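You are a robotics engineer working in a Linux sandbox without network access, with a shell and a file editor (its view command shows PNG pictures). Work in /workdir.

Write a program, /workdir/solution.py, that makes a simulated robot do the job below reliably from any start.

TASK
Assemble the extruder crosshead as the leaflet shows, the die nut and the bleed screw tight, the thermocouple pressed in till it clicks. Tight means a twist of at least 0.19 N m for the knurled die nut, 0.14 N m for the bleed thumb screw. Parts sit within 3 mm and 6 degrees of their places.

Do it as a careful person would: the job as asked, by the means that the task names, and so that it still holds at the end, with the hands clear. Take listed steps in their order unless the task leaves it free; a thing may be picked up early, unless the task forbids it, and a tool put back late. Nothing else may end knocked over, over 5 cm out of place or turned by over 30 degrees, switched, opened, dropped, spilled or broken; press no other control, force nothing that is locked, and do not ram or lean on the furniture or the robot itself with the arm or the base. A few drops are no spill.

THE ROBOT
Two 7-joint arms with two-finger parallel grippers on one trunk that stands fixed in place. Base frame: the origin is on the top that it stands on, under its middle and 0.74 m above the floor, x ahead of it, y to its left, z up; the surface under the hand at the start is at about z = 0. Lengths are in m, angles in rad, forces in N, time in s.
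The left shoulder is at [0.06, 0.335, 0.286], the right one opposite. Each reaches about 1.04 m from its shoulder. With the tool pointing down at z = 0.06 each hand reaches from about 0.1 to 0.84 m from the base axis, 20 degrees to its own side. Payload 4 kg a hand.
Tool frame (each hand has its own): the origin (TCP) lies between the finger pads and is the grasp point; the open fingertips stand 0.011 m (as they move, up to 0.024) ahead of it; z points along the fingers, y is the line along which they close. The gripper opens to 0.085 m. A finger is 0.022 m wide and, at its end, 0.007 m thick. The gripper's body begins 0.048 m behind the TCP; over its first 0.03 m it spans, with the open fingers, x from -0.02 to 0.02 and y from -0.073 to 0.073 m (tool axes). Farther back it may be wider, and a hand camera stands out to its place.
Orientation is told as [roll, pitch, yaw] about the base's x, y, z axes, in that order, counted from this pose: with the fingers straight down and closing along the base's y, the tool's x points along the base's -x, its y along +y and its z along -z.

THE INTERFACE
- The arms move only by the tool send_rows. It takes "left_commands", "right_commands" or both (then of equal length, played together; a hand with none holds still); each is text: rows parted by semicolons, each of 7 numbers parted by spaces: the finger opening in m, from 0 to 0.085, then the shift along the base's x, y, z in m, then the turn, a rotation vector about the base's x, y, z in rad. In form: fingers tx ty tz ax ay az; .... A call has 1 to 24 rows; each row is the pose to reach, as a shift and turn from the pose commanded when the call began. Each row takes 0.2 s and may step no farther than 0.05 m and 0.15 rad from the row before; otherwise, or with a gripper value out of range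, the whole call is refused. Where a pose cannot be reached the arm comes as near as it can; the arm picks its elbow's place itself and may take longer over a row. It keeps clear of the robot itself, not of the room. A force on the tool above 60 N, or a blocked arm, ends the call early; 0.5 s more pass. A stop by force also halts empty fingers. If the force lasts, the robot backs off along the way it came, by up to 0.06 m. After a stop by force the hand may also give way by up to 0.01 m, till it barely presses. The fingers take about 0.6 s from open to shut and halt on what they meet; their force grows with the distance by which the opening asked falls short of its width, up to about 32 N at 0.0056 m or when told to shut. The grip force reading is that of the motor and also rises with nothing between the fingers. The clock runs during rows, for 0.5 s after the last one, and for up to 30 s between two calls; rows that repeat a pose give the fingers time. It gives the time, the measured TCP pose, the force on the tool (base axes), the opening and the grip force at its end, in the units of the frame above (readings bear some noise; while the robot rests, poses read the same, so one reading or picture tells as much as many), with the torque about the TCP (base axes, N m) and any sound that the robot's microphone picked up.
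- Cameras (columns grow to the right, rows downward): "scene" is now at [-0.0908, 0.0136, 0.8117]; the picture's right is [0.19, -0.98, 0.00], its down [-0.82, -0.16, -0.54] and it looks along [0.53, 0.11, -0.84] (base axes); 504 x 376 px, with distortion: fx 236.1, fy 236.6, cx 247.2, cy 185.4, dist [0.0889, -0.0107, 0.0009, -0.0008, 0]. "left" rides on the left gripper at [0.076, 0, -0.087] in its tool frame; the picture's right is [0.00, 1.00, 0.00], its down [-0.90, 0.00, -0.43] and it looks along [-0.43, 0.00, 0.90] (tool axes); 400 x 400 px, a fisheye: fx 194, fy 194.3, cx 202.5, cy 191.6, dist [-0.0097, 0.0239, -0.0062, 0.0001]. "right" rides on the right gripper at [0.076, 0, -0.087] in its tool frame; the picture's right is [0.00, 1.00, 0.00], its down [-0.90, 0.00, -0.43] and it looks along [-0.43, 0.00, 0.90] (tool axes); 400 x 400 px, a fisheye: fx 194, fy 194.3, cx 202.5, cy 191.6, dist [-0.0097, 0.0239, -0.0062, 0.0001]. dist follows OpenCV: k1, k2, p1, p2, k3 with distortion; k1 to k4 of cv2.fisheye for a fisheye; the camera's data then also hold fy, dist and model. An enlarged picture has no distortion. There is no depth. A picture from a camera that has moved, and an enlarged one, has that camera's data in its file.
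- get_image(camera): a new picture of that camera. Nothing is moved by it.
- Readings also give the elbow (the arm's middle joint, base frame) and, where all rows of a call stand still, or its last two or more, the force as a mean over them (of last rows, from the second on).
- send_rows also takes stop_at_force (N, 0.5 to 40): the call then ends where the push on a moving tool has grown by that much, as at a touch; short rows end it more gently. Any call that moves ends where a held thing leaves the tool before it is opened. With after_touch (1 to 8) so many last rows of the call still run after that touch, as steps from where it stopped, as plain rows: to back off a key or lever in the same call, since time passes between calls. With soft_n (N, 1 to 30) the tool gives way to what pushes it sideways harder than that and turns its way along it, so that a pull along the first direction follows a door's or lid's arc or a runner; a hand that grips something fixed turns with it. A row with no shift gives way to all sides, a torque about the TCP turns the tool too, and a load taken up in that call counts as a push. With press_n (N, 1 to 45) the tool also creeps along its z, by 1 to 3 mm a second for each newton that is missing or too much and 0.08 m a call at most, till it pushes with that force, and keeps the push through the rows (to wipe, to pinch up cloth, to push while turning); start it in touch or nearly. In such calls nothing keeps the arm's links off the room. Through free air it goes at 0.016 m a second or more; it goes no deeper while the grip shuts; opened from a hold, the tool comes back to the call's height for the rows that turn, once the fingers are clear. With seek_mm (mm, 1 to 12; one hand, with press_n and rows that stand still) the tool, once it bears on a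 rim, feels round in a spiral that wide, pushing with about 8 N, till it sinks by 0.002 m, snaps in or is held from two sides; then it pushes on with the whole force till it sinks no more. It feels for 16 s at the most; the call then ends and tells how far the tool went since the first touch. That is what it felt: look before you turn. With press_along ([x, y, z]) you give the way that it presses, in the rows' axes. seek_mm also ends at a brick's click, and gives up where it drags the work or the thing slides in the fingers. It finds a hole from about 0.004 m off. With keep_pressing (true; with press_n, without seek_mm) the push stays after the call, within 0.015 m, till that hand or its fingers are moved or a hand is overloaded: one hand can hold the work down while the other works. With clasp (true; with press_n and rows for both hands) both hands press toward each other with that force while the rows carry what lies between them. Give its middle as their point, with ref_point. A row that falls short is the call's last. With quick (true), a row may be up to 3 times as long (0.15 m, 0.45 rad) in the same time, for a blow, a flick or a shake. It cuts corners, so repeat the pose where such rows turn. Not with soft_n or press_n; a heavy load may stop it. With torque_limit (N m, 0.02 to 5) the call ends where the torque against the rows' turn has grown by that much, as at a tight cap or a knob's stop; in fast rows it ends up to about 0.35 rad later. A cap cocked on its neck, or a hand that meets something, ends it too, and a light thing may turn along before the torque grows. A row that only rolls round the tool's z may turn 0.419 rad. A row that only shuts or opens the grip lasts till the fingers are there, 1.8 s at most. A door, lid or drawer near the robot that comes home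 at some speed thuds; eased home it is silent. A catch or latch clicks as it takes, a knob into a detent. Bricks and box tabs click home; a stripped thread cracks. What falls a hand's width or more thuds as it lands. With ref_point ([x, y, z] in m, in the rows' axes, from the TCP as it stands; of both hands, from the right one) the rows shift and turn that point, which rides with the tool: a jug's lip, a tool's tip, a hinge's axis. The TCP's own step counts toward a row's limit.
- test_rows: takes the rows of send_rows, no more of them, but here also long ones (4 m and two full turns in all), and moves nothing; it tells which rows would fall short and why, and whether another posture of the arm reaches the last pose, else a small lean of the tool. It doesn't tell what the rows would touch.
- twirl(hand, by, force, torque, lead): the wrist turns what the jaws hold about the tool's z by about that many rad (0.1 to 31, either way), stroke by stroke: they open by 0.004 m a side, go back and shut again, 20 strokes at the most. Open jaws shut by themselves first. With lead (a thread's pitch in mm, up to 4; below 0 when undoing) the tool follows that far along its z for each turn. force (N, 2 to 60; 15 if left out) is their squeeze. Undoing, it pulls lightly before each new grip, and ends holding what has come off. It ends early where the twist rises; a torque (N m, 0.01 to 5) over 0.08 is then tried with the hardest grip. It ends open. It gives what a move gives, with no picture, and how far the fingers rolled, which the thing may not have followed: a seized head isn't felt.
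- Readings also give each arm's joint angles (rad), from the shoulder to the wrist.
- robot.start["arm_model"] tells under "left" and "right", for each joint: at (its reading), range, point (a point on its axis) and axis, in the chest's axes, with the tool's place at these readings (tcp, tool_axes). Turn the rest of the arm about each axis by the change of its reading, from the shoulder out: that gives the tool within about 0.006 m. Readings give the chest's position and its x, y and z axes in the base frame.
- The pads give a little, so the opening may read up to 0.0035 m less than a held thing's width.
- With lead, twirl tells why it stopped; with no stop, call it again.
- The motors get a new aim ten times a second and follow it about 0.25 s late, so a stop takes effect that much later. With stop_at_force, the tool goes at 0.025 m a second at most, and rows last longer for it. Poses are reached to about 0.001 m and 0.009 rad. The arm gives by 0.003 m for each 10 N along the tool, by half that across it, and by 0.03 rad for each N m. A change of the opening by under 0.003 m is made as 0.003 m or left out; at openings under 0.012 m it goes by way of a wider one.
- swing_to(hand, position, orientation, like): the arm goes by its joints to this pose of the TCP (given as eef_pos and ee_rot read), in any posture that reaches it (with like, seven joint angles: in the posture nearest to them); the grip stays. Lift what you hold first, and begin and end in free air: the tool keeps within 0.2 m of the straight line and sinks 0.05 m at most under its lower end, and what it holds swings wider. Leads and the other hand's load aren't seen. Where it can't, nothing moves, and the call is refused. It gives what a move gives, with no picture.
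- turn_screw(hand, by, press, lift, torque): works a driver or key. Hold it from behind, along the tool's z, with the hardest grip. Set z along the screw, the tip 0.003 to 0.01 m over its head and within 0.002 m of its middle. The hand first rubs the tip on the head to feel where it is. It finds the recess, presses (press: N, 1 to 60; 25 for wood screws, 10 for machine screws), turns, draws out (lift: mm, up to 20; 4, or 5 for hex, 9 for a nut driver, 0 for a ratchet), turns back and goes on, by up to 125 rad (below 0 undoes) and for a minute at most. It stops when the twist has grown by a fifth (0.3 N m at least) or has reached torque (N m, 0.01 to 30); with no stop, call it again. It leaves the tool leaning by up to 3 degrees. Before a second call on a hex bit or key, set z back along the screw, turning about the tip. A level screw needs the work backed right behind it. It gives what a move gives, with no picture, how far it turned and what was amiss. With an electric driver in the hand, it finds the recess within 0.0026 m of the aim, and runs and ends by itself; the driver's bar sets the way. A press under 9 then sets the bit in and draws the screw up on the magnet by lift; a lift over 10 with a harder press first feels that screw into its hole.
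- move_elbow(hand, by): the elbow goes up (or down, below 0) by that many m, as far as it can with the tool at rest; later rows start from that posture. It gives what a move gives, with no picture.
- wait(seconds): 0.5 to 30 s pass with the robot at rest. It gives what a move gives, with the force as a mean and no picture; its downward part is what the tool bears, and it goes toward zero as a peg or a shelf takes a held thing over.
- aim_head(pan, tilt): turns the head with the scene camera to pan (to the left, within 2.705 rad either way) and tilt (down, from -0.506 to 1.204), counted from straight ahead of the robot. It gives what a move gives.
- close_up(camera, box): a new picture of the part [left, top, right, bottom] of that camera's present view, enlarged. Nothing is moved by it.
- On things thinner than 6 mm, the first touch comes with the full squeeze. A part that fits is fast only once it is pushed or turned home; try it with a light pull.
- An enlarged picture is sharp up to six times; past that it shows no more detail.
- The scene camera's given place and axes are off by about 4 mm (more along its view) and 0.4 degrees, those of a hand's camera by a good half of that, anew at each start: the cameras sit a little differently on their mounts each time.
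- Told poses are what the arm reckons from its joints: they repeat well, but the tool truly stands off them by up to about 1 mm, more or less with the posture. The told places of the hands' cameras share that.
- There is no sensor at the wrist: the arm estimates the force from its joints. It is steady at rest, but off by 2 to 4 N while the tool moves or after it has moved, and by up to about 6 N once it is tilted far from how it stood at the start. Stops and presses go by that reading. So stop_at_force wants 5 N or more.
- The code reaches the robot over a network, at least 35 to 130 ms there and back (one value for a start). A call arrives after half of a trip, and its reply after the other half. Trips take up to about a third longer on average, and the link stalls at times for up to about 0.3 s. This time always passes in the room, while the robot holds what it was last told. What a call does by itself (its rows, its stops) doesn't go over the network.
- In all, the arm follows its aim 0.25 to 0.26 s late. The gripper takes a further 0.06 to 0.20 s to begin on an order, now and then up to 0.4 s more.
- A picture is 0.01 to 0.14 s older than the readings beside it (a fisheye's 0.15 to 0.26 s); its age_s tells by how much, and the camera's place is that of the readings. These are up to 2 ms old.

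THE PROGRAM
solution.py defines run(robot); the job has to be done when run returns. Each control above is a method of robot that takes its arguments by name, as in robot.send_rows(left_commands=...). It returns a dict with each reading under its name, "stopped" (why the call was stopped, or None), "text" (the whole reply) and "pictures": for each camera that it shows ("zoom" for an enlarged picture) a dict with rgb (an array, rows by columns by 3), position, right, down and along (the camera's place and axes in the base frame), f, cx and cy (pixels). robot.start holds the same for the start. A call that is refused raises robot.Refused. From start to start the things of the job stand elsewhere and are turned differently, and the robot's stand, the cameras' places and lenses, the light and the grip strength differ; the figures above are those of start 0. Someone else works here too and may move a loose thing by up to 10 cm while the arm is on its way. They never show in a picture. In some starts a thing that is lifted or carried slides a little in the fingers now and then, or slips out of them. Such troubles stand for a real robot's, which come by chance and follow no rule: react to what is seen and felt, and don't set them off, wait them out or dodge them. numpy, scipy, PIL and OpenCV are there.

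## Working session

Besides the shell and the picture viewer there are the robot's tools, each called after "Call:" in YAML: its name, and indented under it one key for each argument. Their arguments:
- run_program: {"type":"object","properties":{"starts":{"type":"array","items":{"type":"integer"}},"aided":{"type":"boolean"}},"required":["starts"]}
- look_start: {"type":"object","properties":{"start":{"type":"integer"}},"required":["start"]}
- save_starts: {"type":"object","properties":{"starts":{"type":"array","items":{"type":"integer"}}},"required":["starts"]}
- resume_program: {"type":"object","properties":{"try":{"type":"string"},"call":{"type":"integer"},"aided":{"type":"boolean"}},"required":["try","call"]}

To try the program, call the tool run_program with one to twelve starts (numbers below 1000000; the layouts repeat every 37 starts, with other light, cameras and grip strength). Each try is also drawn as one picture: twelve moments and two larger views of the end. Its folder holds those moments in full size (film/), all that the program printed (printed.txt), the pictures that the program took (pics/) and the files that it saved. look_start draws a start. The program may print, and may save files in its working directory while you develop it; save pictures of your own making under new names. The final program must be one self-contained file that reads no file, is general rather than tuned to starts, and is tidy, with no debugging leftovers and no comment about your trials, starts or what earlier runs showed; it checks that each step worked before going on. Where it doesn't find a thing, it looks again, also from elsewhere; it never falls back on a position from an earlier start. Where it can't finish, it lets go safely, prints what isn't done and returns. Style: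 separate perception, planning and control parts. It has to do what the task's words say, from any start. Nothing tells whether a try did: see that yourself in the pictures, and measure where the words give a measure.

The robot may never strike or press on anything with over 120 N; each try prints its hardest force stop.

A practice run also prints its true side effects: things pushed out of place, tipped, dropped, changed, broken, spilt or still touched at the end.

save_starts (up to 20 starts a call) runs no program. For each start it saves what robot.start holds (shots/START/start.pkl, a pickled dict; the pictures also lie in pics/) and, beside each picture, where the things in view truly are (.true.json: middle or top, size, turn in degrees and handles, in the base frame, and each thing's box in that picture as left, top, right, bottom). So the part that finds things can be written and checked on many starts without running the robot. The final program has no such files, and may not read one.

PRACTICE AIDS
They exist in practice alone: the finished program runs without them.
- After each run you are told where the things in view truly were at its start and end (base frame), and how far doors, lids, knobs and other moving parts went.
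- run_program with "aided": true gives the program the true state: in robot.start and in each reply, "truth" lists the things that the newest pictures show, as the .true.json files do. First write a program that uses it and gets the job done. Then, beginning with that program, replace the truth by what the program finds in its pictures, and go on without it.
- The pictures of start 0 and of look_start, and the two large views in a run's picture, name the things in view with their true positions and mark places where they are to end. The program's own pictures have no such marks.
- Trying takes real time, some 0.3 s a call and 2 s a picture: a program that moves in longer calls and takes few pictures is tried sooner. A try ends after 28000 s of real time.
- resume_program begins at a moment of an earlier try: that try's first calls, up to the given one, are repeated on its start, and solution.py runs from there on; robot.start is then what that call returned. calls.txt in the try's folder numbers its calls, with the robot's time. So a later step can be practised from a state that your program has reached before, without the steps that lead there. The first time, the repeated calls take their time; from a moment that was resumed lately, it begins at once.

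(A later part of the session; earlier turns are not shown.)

Call:
run_program:
  starts: [17,19,20,22,23,24,25,26,27,30,32,123]
  aided: true

```text
start 17: the program ran to its end; ended at 1270 s after 589 calls; force stops 0; side effects: none; picture: runs/016_start17/film.png
truly, at the start (base frame, m): cartridge heater middle [0.33, 0.164, 0.033], turned 86.0 degrees; cartridge heater middle [0.141, 0.094, 0.033], turned 160.0 degrees; cartridge heater middle [0.075, 0.245, 0.033], turned 38.0 degrees; cartridge heater middle [0.469, 0.238, 0.033], turned 31.0 degrees; screen slide middle [0.319, 0.224, 0.032], turned 62.0 degrees; flow cartridge middle [0.254, -0.28, 0.034], turned 119.0 degrees; guide tip middle [0.176, 0.212, 0.02], turned 48.0 degrees; die cup middle [0.082, -0.184, 0.017], turned -16.0 degrees; extrusion die middle [0.191, -0.361, 0.009], turned -48.0 degrees; thrust ring middle [0.21, -0.455, 0.005], turned 52.0 degrees; knurled die nut middle [0.095, -0.105, 0.032], turned 83.0 degrees; yellow thermocouple middle [0.456, 0.301, 0.008], turned -2.0 degrees; bleed thumb screw middle [0.147, -0.033, 0.016], turned 10.0 degrees; leaflet middle [0.478, -0.031, 0.133], turned -83.0 degrees
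truly, at the end (base frame, m): cartridge heater middle [0.285, -0.026, 0.059], turned 116.0 degrees; cartridge heater middle [0.215, -0.026, 0.059], turned 145.0 degrees; cartridge heater middle [0.215, -0.095, 0.059], turned 144.0 degrees; cartridge heater middle [0.285, -0.095, 0.059], turned -14.0 degrees; screen slide middle [0.25, 0.043, 0.054], turned 90.0 degrees; flow cartridge middle [0.25, -0.06, 0.06], turned 134.0 degrees; guide tip middle [0.25, -0.06, 0.095], turned 18.0 degrees; die cup middle [0.25, -0.061, 0.099], turned 13.0 degrees; extrusion die middle [0.25, -0.061, 0.119], turned -63.0 degrees; thrust ring middle [0.25, -0.061, 0.121], turned 52.0 degrees; knurled die nut middle [0.25, -0.06, 0.101], turned 98.0 degrees; yellow thermocouple middle [0.25, 0.008, 0.07], turned 73.0 degrees; bleed thumb screw middle [0.25, -0.142, 0.059], turned 28.0 degrees
#182 Fitting the thermocouple: the thermocouple cannot be put down as it sits in the fingers.
#215 Fitting the thermocouple: the thermocouple cannot be put down as it sits in the fingers.
#248 Fitting the thermocouple: the thermocouple cannot be put down as it sits in the fingers.
cpu 147s mem 219MB

start 19: the program ran to its end; ended at 71 s after 30 calls; force stops 0; side effects: none; picture: runs/016_start19/film.png
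truly, at the start (base frame, m): cartridge heater middle [0.664, 0.425, 0.033], turned 152.0 degrees; cartridge heater middle [0.19, 0.428, 0.033], turned -83.0 degrees; cartridge heater middle [0.529, 0.315, 0.033], turned 75.0 degrees; cartridge heater middle [0.315, 0.066, 0.033], turned 65.0 degrees; screen slide middle [0.451, 0.488, 0.032], turned -76.0 degrees; flow cartridge middle [0.257, 0.056, 0.034], turned 57.0 degrees; guide tip middle [0.289, 0.094, 0.02], turned -128.0 degrees; die cup middle [0.118, -0.169, 0.017], turned 16.0 degrees; extrusion die middle [0.207, 0.281, 0.009], turned 13.0 degrees; thrust ring middle [0.031, 0.124, 0.005], turned -91.0 degrees; knurled die nut middle [0.129, -0.015, 0.032], turned 51.0 degrees; yellow thermocouple middle [0.426, 0.546, 0.008], turned -162.0 degrees; bleed thumb screw middle [0.132, 0.203, 0.016], turned 160.0 degrees; leaflet middle [0.51, 0.065, 0.133], turned -134.0 degrees
truly, at the end (base frame, m): cartridge heater middle [0.664, 0.425, 0.033], turned 152.0 degrees; cartridge heater middle [0.19, 0.428, 0.033], turned -83.0 degrees; cartridge heater middle [0.529, 0.315, 0.033], turned 75.0 degrees; cartridge heater middle [0.315, 0.066, 0.033], turned 65.0 degrees; screen slide middle [0.451, 0.488, 0.032], turned -76.0 degrees; flow cartridge middle [0.257, 0.056, 0.034], turned 57.0 degrees; guide tip middle [0.289, 0.094, 0.02], turned -128.0 degrees; die cup middle [0.118, -0.169, 0.017], turned 16.0 degrees; extrusion die middle [0.207, 0.281, 0.009], turned 13.0 degrees; thrust ring middle [0.031, 0.124, 0.005], turned -91.0 degrees; knurled die nut middle [0.129, -0.015, 0.032], turned 51.0 degrees; yellow thermocouple middle [0.426, 0.546, 0.008], turned -162.0 degrees; bleed thumb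 screw middle [0.132, 0.203, 0.016], turned 160.0 degrees
#3 Looking over the bench: the right arm was stopped on its way: stopped (right hand): the arm was blocked (hand on something outside); the commanded pose is now the measured one.
#28 Looking over the bench: the right arm was stopped on its way: stopped (right hand): the arm was blocked (hand on something outside); the commanded pose is now the measured one.
#29 Looking over the bench: the right arm was stopped on its way: stopped (right hand): the arm was blocked; the commanded pose is now the measured one.
#29 Stopped: the bench could not be measured. Not done: cartridge heater, cartridge heater, cartridge heater, cartridge heater, screen slide, thermocouple, bleed screw, flow cartridge, guide tip, die cup, extrusion die, thrust ring, die nut.
cpu 7s mem 137MB

start 20: the program ran to its end; ended at 1384 s after 576 calls; force stops 0; side effects: none; picture: runs/016_start20/film.png
truly, at the start (base frame, m): cartridge heater middle [0.364, -0.09, 0.033], turned 5.0 degrees; cartridge heater middle [0.237, -0.012, 0.033], turned -139.0 degrees; cartridge heater middle [0.044, 0.065, 0.033], turned 0.0 degrees; cartridge heater middle [0.4, -0.118, 0.033], turned -116.0 degrees; screen slide middle [0.407, 0.286, 0.032], turned -3.0 degrees; flow cartridge middle [0.234, -0.324, 0.034], turned 164.0 degrees; guide tip middle [0.309, 0.167, 0.02], turned 106.0 degrees; die cup middle [0.384, -0.2, 0.017], turned -160.0 degrees; extrusion die middle [0.256, -0.569, 0.009], turned -148.0 degrees; thrust ring middle [0.288, -0.419, 0.005], turned 117.0 degrees; knurled die nut middle [0.149, -0.421, 0.032], turned 143.0 degrees; yellow thermocouple middle [0.107, 0.022, 0.008], turned -164.0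 degrees; bleed thumb screw middle [0.243, 0.257, 0.016], turned -75.0 degrees; leaflet middle [0.552, -0.052, 0.133], turned -89.0 degrees
truly, at the end (base frame, m): cartridge heater middle [0.215, -0.125, 0.059], turned -10.0 degrees; cartridge heater middle [0.285, -0.125, 0.059], turned 176.0 degrees; cartridge heater middle [0.285, -0.195, 0.059], turned -90.0 degrees; cartridge heater middle [0.215, -0.196, 0.059], turned -131.0 degrees; screen slide middle [0.25, -0.056, 0.054], turned -90.0 degrees; flow cartridge middle [0.25, -0.16, 0.06], turned 164.0 degrees; guide tip middle [0.25, -0.16, 0.095], turned 166.0 degrees; die cup middle [0.25, -0.16, 0.099], turned -176.0 degrees; extrusion die middle [0.25, -0.16, 0.119], turned -29.0 degrees; thrust ring middle [0.25, -0.16, 0.121], turned 148.0 degrees; knurled die nut middle [0.25, -0.16, 0.101], turned 130.0 degrees; yellow thermocouple middle [0.25, -0.092, 0.07], turned -90.0 degrees; bleed thumb screw middle [0.25, -0.242, 0.059], turned -6.0 degrees
#236 Fitting the thermocouple: the part has slipped out of the fingers.
#441 Fitting the die cup: the die cup is not where it was thought to be.
cpu 277s mem 407MB

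start 22: the program ran to its end; ended at 1184 s after 517 calls; force stops 0; side effects: none; picture: runs/016_start22/film.png
truly, at the start (base frame, m): cartridge heater middle [0.079, 0.221, 0.033], turned 145.0 degrees; cartridge heater middle [0.384, 0.328, 0.033], turned 7.0 degrees; cartridge heater middle [0.39, 0.289, 0.033], turned -132.0 degrees; cartridge heater middle [0.112, 0.084, 0.033], turned 106.0 degrees; screen slide middle [0.246, 0.521, 0.032], turned 30.0 degrees; flow cartridge middle [0.223, -0.293, 0.034], turned -46.0 degrees; guide tip middle [0.319, -0.038, 0.02], turned 11.0 degrees; die cup middle [0.072, -0.226, 0.017], turned -57.0 degrees; extrusion die middle [0.297, -0.374, 0.009], turned 61.0 degrees; thrust ring middle [0.237, -0.203, 0.005], turned -18.0 degrees; knurled die nut middle [0.334, -0.149, 0.032], turned 75.0 degrees; yellow thermocouple middle [0.393, 0.24, 0.008], turned -177.0 degrees; bleed thumb screw middle [0.343, 0.128, 0.016], turned -109.0 degrees; leaflet middle [0.544, -0.037, 0.133], turned -83.0 degrees
truly, at the end (base frame, m): cartridge heater middle [0.285, 0.074, 0.059], turned 145.0 degrees; cartridge heater middle [0.285, 0.005, 0.059], turned -38.0 degrees; cartridge heater middle [0.215, 0.005, 0.059], turned 168.0 degrees; cartridge heater middle [0.215, 0.075, 0.059], turned 91.0 degrees; screen slide middle [0.25, 0.144, 0.054], turned -90.0 degrees; flow cartridge middle [0.25, 0.04, 0.06], turned -31.0 degrees; guide tip middle [0.25, 0.04, 0.095], turned 11.0 degrees; die cup middle [0.251, 0.04, 0.099], turned 48.0 degrees; extrusion die middle [0.251, 0.04, 0.119], turned 77.0 degrees; thrust ring middle [0.25, 0.04, 0.121], turned -3.0 degrees; knurled die nut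 middle [0.25, 0.04, 0.101], turned 75.0 degrees; yellow thermocouple middle [0.25, 0.108, 0.07], turned -38.0 degrees; bleed thumb screw middle [0.25, -0.042, 0.059], turned -171.0 degrees
#212 Fitting the bleed screw: the bleed screw is not where it was thought to be.
#218 Fitting the bleed screw: the bleed screw lies otherwise than it seemed from afar.
cpu 189s mem 229MB

start 23: the program ran to its end; ended at 1216 s after 541 calls; force stops 0; side effects: none; picture: runs/016_start23/film.png
truly, at the start (base frame, m): cartridge heater middle [0.195, 0.346, 0.033], turned 105.0 degrees; cartridge heater middle [0.364, 0.135, 0.033], turned 165.0 degrees; cartridge heater middle [0.184, 0.132, 0.033], turned -15.0 degrees; cartridge heater middle [0.407, -0.009, 0.033], turned 118.0 degrees; screen slide middle [0.343, 0.229, 0.032], turned -67.0 degrees; flow cartridge middle [0.288, -0.316, 0.034], turned 170.0 degrees; guide tip middle [0.194, 0.033, 0.02], turned -27.0 degrees; die cup middle [0.367, -0.334, 0.017], turned -71.0 degrees; extrusion die middle [0.387, -0.259, 0.009], turned 163.0 degrees; thrust ring middle [0.151, -0.349, 0.005], turned 154.0 degrees; knurled die nut middle [0.367, -0.195, 0.032], turned 7.0 degrees; yellow thermocouple middle [0.319, 0.384, 0.008], turned -30.0 degrees; bleed thumb screw middle [0.145, 0.148, 0.016], turned 99.0 degrees; leaflet middle [0.556, -0.051, 0.133], turned -95.0 degrees
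truly, at the end (base frame, m): cartridge heater middle [0.215, -0.145, 0.059], turned 165.0 degrees; cartridge heater middle [0.285, -0.075, 0.059], turned 150.0 degrees; cartridge heater middle [0.285, -0.145, 0.059], turned -71.0 degrees; cartridge heater middle [0.215, -0.075, 0.059], turned 88.0 degrees; screen slide middle [0.25, -0.006, 0.054], turned 90.0 degrees; flow cartridge middle [0.25, -0.11, 0.06], turned 170.0 degrees; guide tip middle [0.25, -0.11, 0.095], turned -29.0 degrees; die cup middle [0.25, -0.11, 0.099], turned -40.0 degrees; extrusion die middle [0.251, -0.11, 0.119], turned -165.0 degrees; thrust ring middle [0.251, -0.11, 0.121], turned 140.0 degrees; knurled die nut middle [0.25, -0.11, 0.101], turned 10.0 degrees; yellow thermocouple middle [0.25, -0.042, 0.07], turned -10.0 degrees; bleed thumb screw middle [0.25, -0.192, 0.059], turned -169.0 degrees
#193 Fitting the screen slide: the part has slipped out of the fingers.
#424 Fitting the extrusion die: the part has slipped out of the fingers.
cpu 210s mem 213MB

start 24: the program ran to its end; ended at 1105 s after 479 calls; force stops 0; side effects: none; picture: runs/016_start24/film.png
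truly, at the start (base frame, m): cartridge heater middle [0.168, 0.302, 0.033], turned 18.0 degrees; cartridge heater middle [0.184, 0.251, 0.033], turned -13.0 degrees; cartridge heater middle [0.321, 0.208, 0.033], turned 37.0 degrees; cartridge heater middle [0.133, -0.078, 0.033], turned 74.0 degrees; screen slide middle [0.125, 0.226, 0.032], turned 91.0 degrees; flow cartridge middle [0.342, -0.272, 0.034], turned -86.0 degrees; guide tip middle [0.21, 0.141, 0.02], turned 54.0 degrees; die cup middle [0.234, -0.303, 0.017], turned -106.0 degrees; extrusion die middle [0.235, -0.362, 0.009], turned -28.0 degrees; thrust ring middle [0.012, -0.18, 0.005], turned -100.0 degrees; knurled die nut middle [0.365, 0.123, 0.032], turned -17.0 degrees; yellow thermocouple middle [0.377, 0.214, 0.008], turned -98.0 degrees; bleed thumb screw middle [0.137, -0.025, 0.016], turned 124.0 degrees; leaflet middle [0.552, 0.043, 0.133], turned -82.0 degrees
truly, at the end (base frame, m): cartridge heater middle [0.285, -0.045, 0.059], turned 32.0 degrees; cartridge heater middle [0.215, -0.045, 0.059], turned -27.0 degrees; cartridge heater middle [0.285, 0.024, 0.059], turned 37.0 degrees; cartridge heater middle [0.215, 0.025, 0.059], turned 89.0 degrees; screen slide middle [0.25, 0.094, 0.054], turned 90.0 degrees; flow cartridge middle [0.25, -0.01, 0.06], turned -42.0 degrees; guide tip middle [0.25, -0.01, 0.095], turned 40.0 degrees; die cup middle [0.25, -0.01, 0.099], turned -91.0 degrees; extrusion die middle [0.25, -0.01, 0.119], turned 33.0 degrees; thrust ring middle [0.25, -0.01, 0.121], turned -85.0 degrees; knurled die nut middle [0.25, -0.01, 0.101], turned -44.0 degrees; yellow thermocouple middle [0.25, 0.058, 0.07], turned 13.0 degrees; bleed thumb screw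 middle [0.25, -0.092, 0.059], turned 142.0 degrees
#370 Fitting the thrust ring: the thrust ring is not where it was thought to be.
#378 Fitting the thrust ring: the thrust ring is not where it was thought to be.
#382 Fitting the thrust ring: the thrust ring lies otherwise than it seemed from afar.
#385 Fitting the thrust ring: the thrust ring lies otherwise than it seemed from afar.
#407 Fitting the die nut: the die nut lies otherwise than it seemed from afar.
cpu 176s mem 227MB

start 25: the program ran to its end; ended at 1058 s after 459 calls; force stops 0; side effects: none; picture: runs/016_start25/film.png
truly, at the start (base frame, m): cartridge heater middle [0.811, -0.04, 0.033], turned 9.0 degrees; cartridge heater middle [0.62, 0.172, 0.033], turned -58.0 degrees; cartridge heater middle [0.746, -0.05, 0.033], turned -27.0 degrees; cartridge heater middle [0.652, -0.074, 0.033], turned 44.0 degrees; screen slide middle [0.705, -0.098, 0.032], turned -9.0 degrees; flow cartridge middle [0.48, -0.084, 0.034], turned -3.0 degrees; guide tip middle [0.665, 0.153, 0.02], turned 20.0 degrees; die cup middle [0.372, -0.014, 0.017], turned -157.0 degrees; extrusion die middle [0.196, 0.191, 0.009], turned 66.0 degrees; thrust ring middle [0.163, 0.073, 0.005], turned -121.0 degrees; knurled die nut middle [0.291, 0.167, 0.032], turned -76.0 degrees; yellow thermocouple middle [0.795, -0.108, 0.008], turned -171.0 degrees; bleed thumb screw middle [0.757, -0.124, 0.016], turned 3.0 degrees; leaflet middle [0.44, -0.237, 0.133], turned -176.0 degrees
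truly, at the end (base frame, m): cartridge heater middle [0.505, 0.015, 0.059], turned 55.0 degrees; cartridge heater middle [0.575, 0.085, 0.059], turned -73.0 degrees; cartridge heater middle [0.505, 0.085, 0.059], turned -27.0 degrees; cartridge heater middle [0.575, 0.015, 0.059], turned 59.0 degrees; screen slide middle [0.644, 0.05, 0.054], turned 0.0 degrees; flow cartridge middle [0.54, 0.05, 0.06], turned 12.0 degrees; guide tip middle [0.54, 0.05, 0.095], turned 5.0 degrees; die cup middle [0.54, 0.05, 0.099], turned -142.0 degrees; extrusion die middle [0.54, 0.05, 0.119], turned 35.0 degrees; thrust ring middle [0.54, 0.051, 0.121], turned -152.0 degrees; knurled die nut middle [0.54, 0.05, 0.101], turned -106.0 degrees; yellow thermocouple middle [0.608, 0.05, 0.07], turned 135.0 degrees; bleed thumb screw middle [0.458, 0.05, 0.059], turned 19.0 degrees
#127 Fitting the screen slide: the part has slipped out of the fingers.
cpu 177s mem 196MB

start 26: the program ran to its end; ended at 1125 s after 475 calls; force stops 0; side effects: none; picture: runs/016_start26/film.png
truly, at the start (base frame, m): cartridge heater middle [0.33, 0.315, 0.033], turned -116.0 degrees; cartridge heater middle [0.216, 0.117, 0.033], turned 160.0 degrees; cartridge heater middle [0.043, 0.112, 0.033], turned -101.0 degrees; cartridge heater middle [0.307, 0.15, 0.033], turned 147.0 degrees; screen slide middle [0.169, 0.008, 0.032], turned 120.0 degrees; flow cartridge middle [0.327, -0.018, 0.034], turned 59.0 degrees; guide tip middle [0.399, -0.011, 0.02], turned -86.0 degrees; die cup middle [0.269, -0.299, 0.017], turned 168.0 degrees; extrusion die middle [0.405, -0.263, 0.009], turned -53.0 degrees; thrust ring middle [0.258, -0.445, 0.005], turned -161.0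 degrees; knurled die nut middle [0.431, -0.333, 0.032], turned -102.0 degrees; yellow thermocouple middle [0.172, 0.106, 0.008], turned 97.0 degrees; bleed thumb screw middle [0.29, 0.393, 0.016], turned -180.0 degrees; leaflet middle [0.564, -0.058, 0.133], turned -96.0 degrees
truly, at the end (base frame, m): cartridge heater middle [0.285, -0.095, 0.059], turned -176.0 degrees; cartridge heater middle [0.215, -0.025, 0.059], turned 145.0 degrees; cartridge heater middle [0.215, -0.095, 0.059], turned -146.0 degrees; cartridge heater middle [0.285, -0.026, 0.059], turned 117.0 degrees; screen slide middle [0.25, 0.044, 0.054], turned 90.0 degrees; flow cartridge middle [0.25, -0.06, 0.06], turned 45.0 degrees; guide tip middle [0.25, -0.06, 0.095], turned -102.0 degrees; die cup middle [0.25, -0.06, 0.099], turned -178.0 degrees; extrusion die middle [0.25, -0.06, 0.119], turned -8.0 degrees; thrust ring middle [0.25, -0.06, 0.121], turned -71.0 degrees; knurled die nut middle [0.25, -0.06, 0.101], turned -39.0 degrees; yellow thermocouple middle [0.25, 0.008, 0.07], turned -137.0 degrees; bleed thumb screw middle [0.25, -0.142, 0.059], turned 109.0 degrees
#400 Fitting the die nut: the die nut lies otherwise than it seemed.
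cpu 161s mem 212MB

start 27: the program ran to its end; ended at 1825 s after 770 calls; force stops 0; side effects: none; picture: runs/016_start27/film.png
truly, at the start (base frame, m): cartridge heater middle [0.379, 0.189, 0.033], turned 14.0 degrees; cartridge heater middle [0.147, -0.148, 0.033], turned -117.0 degrees; cartridge heater middle [0.271, 0.39, 0.033], turned 103.0 degrees; cartridge heater middle [0.093, 0.249, 0.033], turned -49.0 degrees; screen slide middle [0.348, 0.142, 0.032], turned -55.0 degrees; flow cartridge middle [0.178, -0.48, 0.034], turned 138.0 degrees; guide tip middle [0.178, 0.353, 0.02], turned 80.0 degrees; die cup middle [0.183, -0.228, 0.017], turned 31.0 degrees; extrusion die middle [0.332, -0.094, 0.009], turned -43.0 degrees; thrust ring middle [0.097, -0.245, 0.005], turned -54.0 degrees; knurled die nut middle [0.308, -0.256, 0.032], turned -2.0 degrees; yellow thermocouple middle [0.434, 0.235, 0.008], turned 151.0 degrees; bleed thumb screw middle [0.201, 0.093, 0.016], turned 34.0 degrees; leaflet middle [0.563, -0.05, 0.133], turned -76.0 degrees
truly, at the end (base frame, m): cartridge heater middle [0.285, -0.025, 0.059], turned 174.0 degrees; cartridge heater middle [0.214, -0.025, 0.059], turned -102.0 degrees; cartridge heater middle [0.285, -0.096, 0.059], turned -2.0 degrees; cartridge heater middle [0.215, -0.095, 0.059], turned 97.0 degrees; screen slide middle [0.25, 0.044, 0.054], turned -90.0 degrees; guide tip middle [0.25, -0.06, 0.095], turned 112.0 degrees; die cup middle [0.25, -0.061, 0.099], turned 46.0 degrees; extrusion die middle [0.25, -0.061, 0.119], turned -73.0 degrees; thrust ring middle [0.049, -0.04, 0.005], turned 99.0 degrees; knurled die nut middle [0.308, -0.256, 0.032], turned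 -2.0 degrees; yellow thermocouple middle [0.25, 0.008, 0.07], turned 4.0 degrees; bleed thumb screw middle [0.25, -0.142, 0.059], turned -16.0 degrees
#81 Fitting the cartridge heater: the part has slipped out of the fingers.
#115 Fitting the cartridge heater: the part has slipped out of the fingers.
#350 Fitting the flow cartridge: the right arm was stopped on its way: stopped (right hand): the held thing left the tool; the commanded pose is now the measured one.
#449 Fitting the extrusion die: the extrusion die lies otherwise than it seemed from afar.
#459 Fitting the extrusion die: the fingers shut to 0.0 mm on the extrusion die.
#492 Fitting the thrust ring: the left arm was stopped on its way: stopped (left hand): the held thing left the tool; the commanded pose is now the measured one.
#505 Fitting the thrust ring: the fingers shut to 0.0 mm on the thrust ring.
#513 Fitting the thrust ring: the thrust ring lies otherwise than it seemed from afar.
#523 Fitting the thrust ring: the fingers shut to 0.0 mm on the thrust ring.
#533 Fitting the thrust ring: the thrust ring is not where it was thought to be.
#566 Fitting the thrust ring: the fingers shut to 0.0 mm on the thrust ring.
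#588 Fitting the thrust ring: the thrust ring lies otherwise than it seemed from afar.
#598 Fitting the thrust ring: the thrust ring is not where it was thought to be.
#609 Fitting the thrust ring: the thrust ring is not where it was thought to be.
#621 Fitting the thrust ring: the thrust ring is not where it was thought to be.
#631 Fitting the thrust ring: the thrust ring is not where it was thought to be.
#713 Fitting the thrust ring: the fingers shut to 0.0 mm on the thrust ring.
#726 Fitting the thrust ring: the fingers shut to 0.0 mm on the thrust ring.
#732 Fitting the thrust ring: the cartridge heater is no longer where it was.
#740 Fitting the thrust ring: the thrust ring is not where it was thought to be.
#767 Fitting the thrust ring: the thrust ring lies otherwise than it seemed.
#767 Stopped: the thrust ring could not be fitted. Not done: thrust ring, die nut.
cpu 633s mem 445MB

start 30: the program ran to its end; ended at 1363 s after 571 calls; force stops 0; side effects: none; picture: runs/016_start30/film.png
truly, at the start (base frame, m): cartridge heater middle [0.337, 0.385, 0.033], turned -32.0 degrees; cartridge heater middle [0.436, 0.406, 0.033], turned -46.0 degrees; cartridge heater middle [0.291, 0.431, 0.033], turned 122.0 degrees; cartridge heater middle [0.362, 0.148, 0.033], turned 116.0 degrees; screen slide middle [0.345, 0.232, 0.032], turned -107.0 degrees; flow cartridge middle [0.086, -0.075, 0.034], turned -56.0 degrees; guide tip middle [0.11, 0.148, 0.02], turned 92.0 degrees; die cup middle [0.357, -0.38, 0.017], turned -45.0 degrees; extrusion die middle [0.274, -0.389, 0.009], turned 173.0 degrees; thrust ring middle [0.165, -0.24, 0.005], turned 127.0 degrees; knurled die nut middle [0.296, -0.15, 0.032], turned 91.0 degrees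; yellow thermocouple middle [0.045, 0.147, 0.008], turned -44.0 degrees; bleed thumb screw middle [0.39, 0.064, 0.016], turned 147.0 degrees; leaflet middle [0.553, 0.073, 0.133], turned -99.0 degrees
truly, at the end (base frame, m): cartridge heater middle [0.285, 0.075, 0.059], turned -122.0 degrees; cartridge heater middle [0.284, 0.005, 0.059], turned -136.0 degrees; cartridge heater middle [0.215, 0.005, 0.059], turned 41.0 degrees; cartridge heater middle [0.215, 0.075, 0.059], turned 132.0 degrees; screen slide middle [0.25, 0.144, 0.054], turned -90.0 degrees; guide tip middle [0.25, 0.04, 0.095], turned 76.0 degrees; extrusion die middle [0.25, 0.04, 0.119], turned -30.0 degrees; thrust ring middle [0.25, 0.04, 0.121], turned 157.0 degrees; knurled die nut middle [0.25, 0.04, 0.101], turned 92.0 degrees; yellow thermocouple middle [0.25, 0.108, 0.07], turned -150.0 degrees; bleed thumb screw middle [0.25, -0.042, 0.059], turned 120.0 degrees
#153 Fitting the thermocouple: the thermocouple is not where it was thought to be.
#297 Fitting the flow cartridge: the flow cartridge lies otherwise than it seemed from afar.
#349 Fitting the die cup: the right arm was stopped on its way: stopped (right hand): the held thing left the tool; the commanded pose is now the measured one.
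#403 Fitting the extrusion die: the part has slipped out of the fingers.
#416 Fitting the extrusion die: the part has slipped out of the fingers.
cpu 223s mem 240MB

start 32: the program ran to its end; ended at 1157 s after 483 calls; force stops 0; side effects: none; picture: runs/016_start32/film.png
truly, at the start (base frame, m): cartridge heater middle [0.617, 0.184, 0.033], turned 32.0 degrees; cartridge heater middle [0.56, 0.515, 0.033], turned -62.0 degrees; cartridge heater middle [0.508, 0.236, 0.033], turned -153.0 degrees; cartridge heater middle [0.601, 0.305, 0.033], turned 127.0 degrees; screen slide middle [0.365, 0.554, 0.032], turned -4.0 degrees; flow cartridge middle [0.33, 0.058, 0.034], turned -41.0 degrees; guide tip middle [0.472, 0.191, 0.02], turned 135.0 degrees; die cup middle [0.283, 0.29, 0.017], turned 48.0 degrees; extrusion die middle [0.137, 0.012, 0.009], turned 15.0 degrees; thrust ring middle [0.034, 0.143, 0.005], turned 34.0 degrees; knurled die nut middle [0.158, 0.099, 0.032], turned -62.0 degrees; yellow thermocouple middle [0.552, 0.277, 0.008], turned -86.0 degrees; bleed thumb screw middle [0.465, 0.486, 0.016], turned -33.0 degrees; leaflet middle [0.494, -0.04, 0.133], turned -142.0 degrees
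truly, at the end (base frame, m): cartridge heater middle [0.297, 0.205, 0.059], turned -42.0 degrees; cartridge heater middle [0.347, 0.156, 0.059], turned -121.0 degrees; cartridge heater middle [0.347, 0.255, 0.059], turned -153.0 degrees; cartridge heater middle [0.396, 0.205, 0.059], turned 89.0 degrees; screen slide middle [0.42, 0.278, 0.054], turned -136.0 degrees; flow cartridge middle [0.346, 0.205, 0.06], turned -45.0 degrees; guide tip middle [0.347, 0.205, 0.095], turned 161.0 degrees; die cup middle [0.347, 0.205, 0.099], turned 33.0 degrees; extrusion die middle [0.347, 0.205, 0.119], turned 0.0 degrees; thrust ring middle [0.347, 0.205, 0.121], turned 5.0 degrees; knurled die nut middle [0.346, 0.205, 0.101], turned -77.0 degrees; yellow thermocouple middle [0.395, 0.253, 0.07], turned -93.0 degrees; bleed thumb screw middle [0.289, 0.147, 0.059], turned -93.0 degrees
#68 Fitting the cartridge heater: the left arm was stopped on its way: stopped (left hand): the held thing left the tool; the commanded pose is now the measured one.
#331 Fitting the guide tip: the part has slipped out of the fingers.
cpu 186s mem 229MB

start 123: the program ran to its end; ended at 1132 s after 505 calls; force stops 0; side effects: none; picture: runs/016_start123/film.png
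truly, at the start (base frame, m): cartridge heater middle [0.133, -0.012, 0.033], turned 58.0 degrees; cartridge heater middle [0.033, -0.085, 0.033], turned -89.0 degrees; cartridge heater middle [0.118, 0.232, 0.033], turned 38.0 degrees; cartridge heater middle [0.235, 0.137, 0.033], turned -2.0 degrees; screen slide middle [0.271, 0.25, 0.032], turned 57.0 degrees; flow cartridge middle [0.218, -0.506, 0.034], turned -74.0 degrees; guide tip middle [0.256, -0.045, 0.02], turned 83.0 degrees; die cup middle [0.018, -0.448, 0.017], turned 79.0 degrees; extrusion die middle [0.156, -0.356, 0.009], turned 66.0 degrees; thrust ring middle [0.028, -0.186, 0.005], turned -148.0 degrees; knurled die nut middle [0.267, -0.145, 0.032], turned 111.0 degrees; bleed thumb screw middle [0.085, -0.018, 0.016], turned -34.0 degrees; leaflet middle [0.426, -0.098, 0.133], turned -91.0 degrees
truly, at the end (base frame, m): cartridge heater middle [0.185, -0.126, 0.059], turned 13.0 degrees; cartridge heater middle [0.115, -0.125, 0.059], turned -65.0 degrees; cartridge heater middle [0.185, -0.195, 0.059], turned 68.0 degrees; cartridge heater middle [0.115, -0.195, 0.059], turned 13.0 degrees; screen slide middle [0.15, -0.056, 0.054], turned 90.0 degrees; flow cartridge middle [0.15, -0.16, 0.06], turned 46.0 degrees; guide tip middle [0.15, -0.16, 0.095], turned 68.0 degrees; extrusion die middle [0.151, -0.16, 0.119], turned 37.0 degrees; thrust ring middle [0.151, -0.159, 0.121], turned -134.0 degrees; knurled die nut middle [0.15, -0.16, 0.101], turned 103.0 degrees; yellow thermocouple middle [0.15, -0.092, 0.07], turned 93.0 degrees; bleed thumb screw middle [0.15, -0.242, 0.059], turned 27.0 degrees
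#145 Fitting the screen slide: the part has slipped out of the fingers.
#167 Fitting the thermocouple: the right arm has no clear way.
cpu 165s mem 222MB
```

```bash
cd /workdir; cut -c1-230 runs/016_start19/log.txt | head -60; ls runs/016_start19/film
```

```text
  #1 4.5 swing_to l  [309.9 539.1 610.5] w85.1 F [ 0.8 -1.4 -0.2] q [-0.01  0.   -0.   -0.   -0.   -0.    0.  ]
  #2 6.6 swing_to r  [353.2  79.1 669.5] w85.1 F [-0.4 -0.2 -0.6] q [ 0.01  0.    0.01 -0.01  0.    0.01 -0.  ]
  #3 9.2 swing_to r  [ 541.6 -238.8  650. ] w85.1 F [-3.4  0.4  4.1] q [ 0.37 -0.03 -0.1   0.   -0.11 -0.04 -0.12]
      | stops so far: 1
      | stopped (right hand): the arm was blocked (hand on something outside); the commanded pose is now the measured one
PRINT Looking over the bench: the right arm was stopped on its way: stopped (right hand): the arm was blocked (hand on something outside); the commanded pose is now the measured one.
  #4 11.1 swing_to r  [ 370.7 -232.2  609.8] w85.1 F [-0.8 -1.4  0.2] q [ 0.02  0.    0.    0.    0.01 -0.   -0.01]
      | stops so far: 1
  #5 aim_head {'pan': 0.4233082787913976, 'tilt': 1.0520340542315523}
  #6 wait {'seconds': 0.5}
  #7 get_image {'camera': 'scene'}
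  #8 18.6 swing_to l  [298.2 198.8 189.6] w85.1 F [ 0.3 -0.5  1.2] q [-0.02  0.   -0.02 -0.    0.    0.01 -0.  ]
      | stops so far: 1
  #9 20.0 send_rows l  [298.3 199.9 189.9] w85.1 F [-0.4 -0.7  0.2] q [ 0.72  0.28 -0.02  2.02  0.24  1.14 -2.62]
      | stops so far: 1
  #10 close_up {'camera': 'left', 'box': [98, 88, 307, 297]}
  #11 27.4 swing_to l  [329.3 217.  186.9] w85.1 F [ 0.4 -0.1  0.2] q [-0.06  0.   -0.06 -0.    0.    0.   -0.01]
      | stops so far: 1
  #12 28.8 send_rows l  [330.6 217.1 186.8] w85.1 F [ 1.  -0.3  0.6] q [ 0.35  0.13 -0.06  2.16  0.02  0.84 -0.42]
      | stops so far: 1
  #13 close_up {'camera': 'left', 'box': [99, 88, 308, 297]}
  #14 34.5 swing_to l  [289.5 182.9 187.1] w85.1 F [ 0.2 -0.3  0.3] q [-0.13  0.01 -0.13 -0.01  0.02  0.   -0.02]
      | stops so far: 1
  #15 35.9 send_rows l  [288.6 182.7 187. ] w85.1 F [0.  0.3 0.9] q [ 0.43  0.09 -0.13  2.21  0.    0.84  1.18]
      | stops so far: 1
  #16 close_up {'camera': 'left', 'box': [98, 87, 306, 296]}
  #17 39.9 swing_to l  [310.  538.6 610.3] w85.1 F [ 0.4 -0.2 -0.1] q [ 0.04  0.    0.01 -0.    0.02  0.   -0.02]
      | stops so far: 1
  #18 43.3 swing_to r  [261.4 205.3 186.8] w85.1 F [-2.  -3.2  0.1] q [ 0.02 -0.    0.04  0.   -0.03 -0.    0.02]
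      | stops so far: 1
  #19 44.7 send_rows r  [264.  204.3 187.1] w85.1 F [ 0.4 -1.7  0.1] q [ 1.22  0.72  0.04  1.19 -0.04  1.24  2.31]
      | stops so far: 1
  #20 close_up {'camera': 'right', 'box': [99, 86, 308, 295]}
  #21 49.7 swing_to r  [298.4 198.9 190.4] w85.1 F [ 1.  -1.2 -1.1] q [ 0.02 -0.    0.03 -0.   -0.02  0.01  0.01]
      | stops so far: 1
  #22 51.1 send_rows r  [298.2 199.7 189.1] w85.1 F [ 0.6 -2.1 -0.7] q [ 1.03  0.57  0.02  1.54 -0.36  0.79  0.96]
      | stops so far: 1
  #23 close_up {'camera': 'right', 'box': [99, 88, 308, 297]}
  #24 58.1 swing_to r  [329.8 216.6 187. ] w85.1 F [-1.4  0.3 -1.6] q [-0.   -0.    0.    0.   -0.01 -0.    0.01]
      | stops so far: 1
  #25 59.5 send_rows r  [330.6 217.3 186.9] w85.1 F [-0.6  0.  -1.1] q [ 1.12  0.82  0.    1.01  0.01  1.32 -1.12]
      | stops so far: 1
  #26 close_up {'camera': 'right', 'box': [98, 88, 307, 296]}
CAL [0.2747 0.2051] -134.79 was [0.2823 0.2037] {'left': (3, array([-1.2,  1.1, -0.7]), array([ 0.06, -0.02, -0.02])), 'right': (3, array([-1.6,  2.3, -2. ]), array([-0.06,  0.06,  0.09]))}
  #27 66.5 swing_to r  [596.5 -74.8 666.6] w85.1 F [ 1.  -3.3 -1. ] q [ 0.01  0.    0.03 -0.01 -0.03  0.01  0.01]
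      | stops so far: 1
  #28 68.0 swing_to r  [ 574.4 -109.6  685.4] w85.1 F [-1.1 -3.9  1.7] q [ 0.77  0.13 -0.14 -0.2  -0.4  -0.07 -0.04]
      | stops so far: 2
      | stopped (right hand): the arm was blocked (hand on something outside); the commanded pose is now the measured one
PRINT Looking over the bench: the right arm was stopped on its way: stopped (right hand): the arm was blocked (hand on something outside); the commanded pose is now the measured one.
  #29 69.5 swing_to r  [ 553.2 -127.   711.2] w85.1 F [-1.7 -3.2  7.8] q [ 0.7   0.05 -0.1  -0.11 -0.56 -0.1  -0.03]
      | stops so far: 3
      | stopped (right hand): the arm was blocked; the commanded pose is now the measured one
PRINT Looking over the bench: the right arm was stopped on its way: stopped (right hand): the arm was blocked; the commanded pose is now the measured one.
PRINT Stopped: the bench could not be measured. Not done: cartridge heater, cartridge heater, cartridge heater, cartridge heater, screen slide, thermocouple, bleed screw, flow cartridge, guide tip, die cup, extrusion die, thrust r
  #30 71.1 swing_to r  [ 543.2 -133.5  723.7] w85.1 F [ 1.1 -3.  -0.1] q [ 0.56  0.03 -0.19 -0.08 -0.65 -0.1  -0.05]
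      | stops so far: 4
      | stopped (right hand): the arm was blocked (hand on something outside); the commanded pose is now the measured one
00_0s.png
01_7s.png
02_12s.png
03_14s.png
04_19s.png
05_27s.png
06_34s.png
07_40s.png
08_50s.png
09_58s.png
10_66s.png
11_71s.png
```

View /workdir/runs/016_start19/film.png

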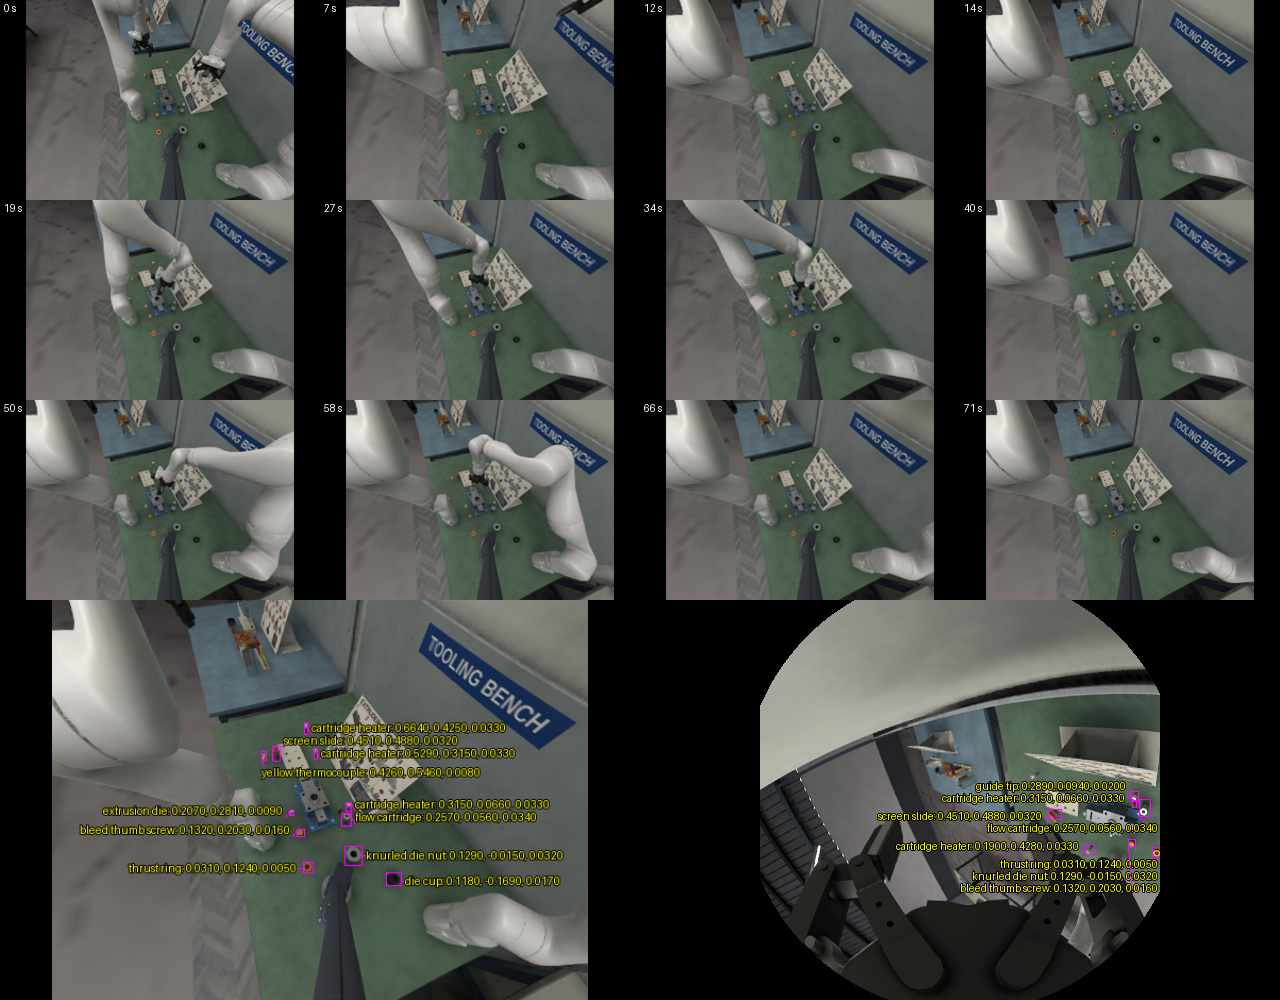

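```bash
cd /workdir; ls; wc -l src/*.py; df -h /workdir | tail -1
```

```text
__pycache__
dev
pics
runs
shots
solution.py
src
src_v1
src_v2
src_v3
src_v4
src_v5
src_v6
src_v7
start0
   124 src/p0_base.py
   220 src/p1_shapes.py
   177 src/p1b_models.py
   155 src/p1c_robot.py
   168 src/p2_view.py
   188 src/p3_match.py
   309 src/p4_scene.py
   387 src/p5_plan.py
   125 src/p6_planner.py
   445 src/p7_control.py
   117 src/p8_lookout.py
   128 src/p9_job.py
  2543 total
/dev/vda        252G  3.9G   78G   5% /
```

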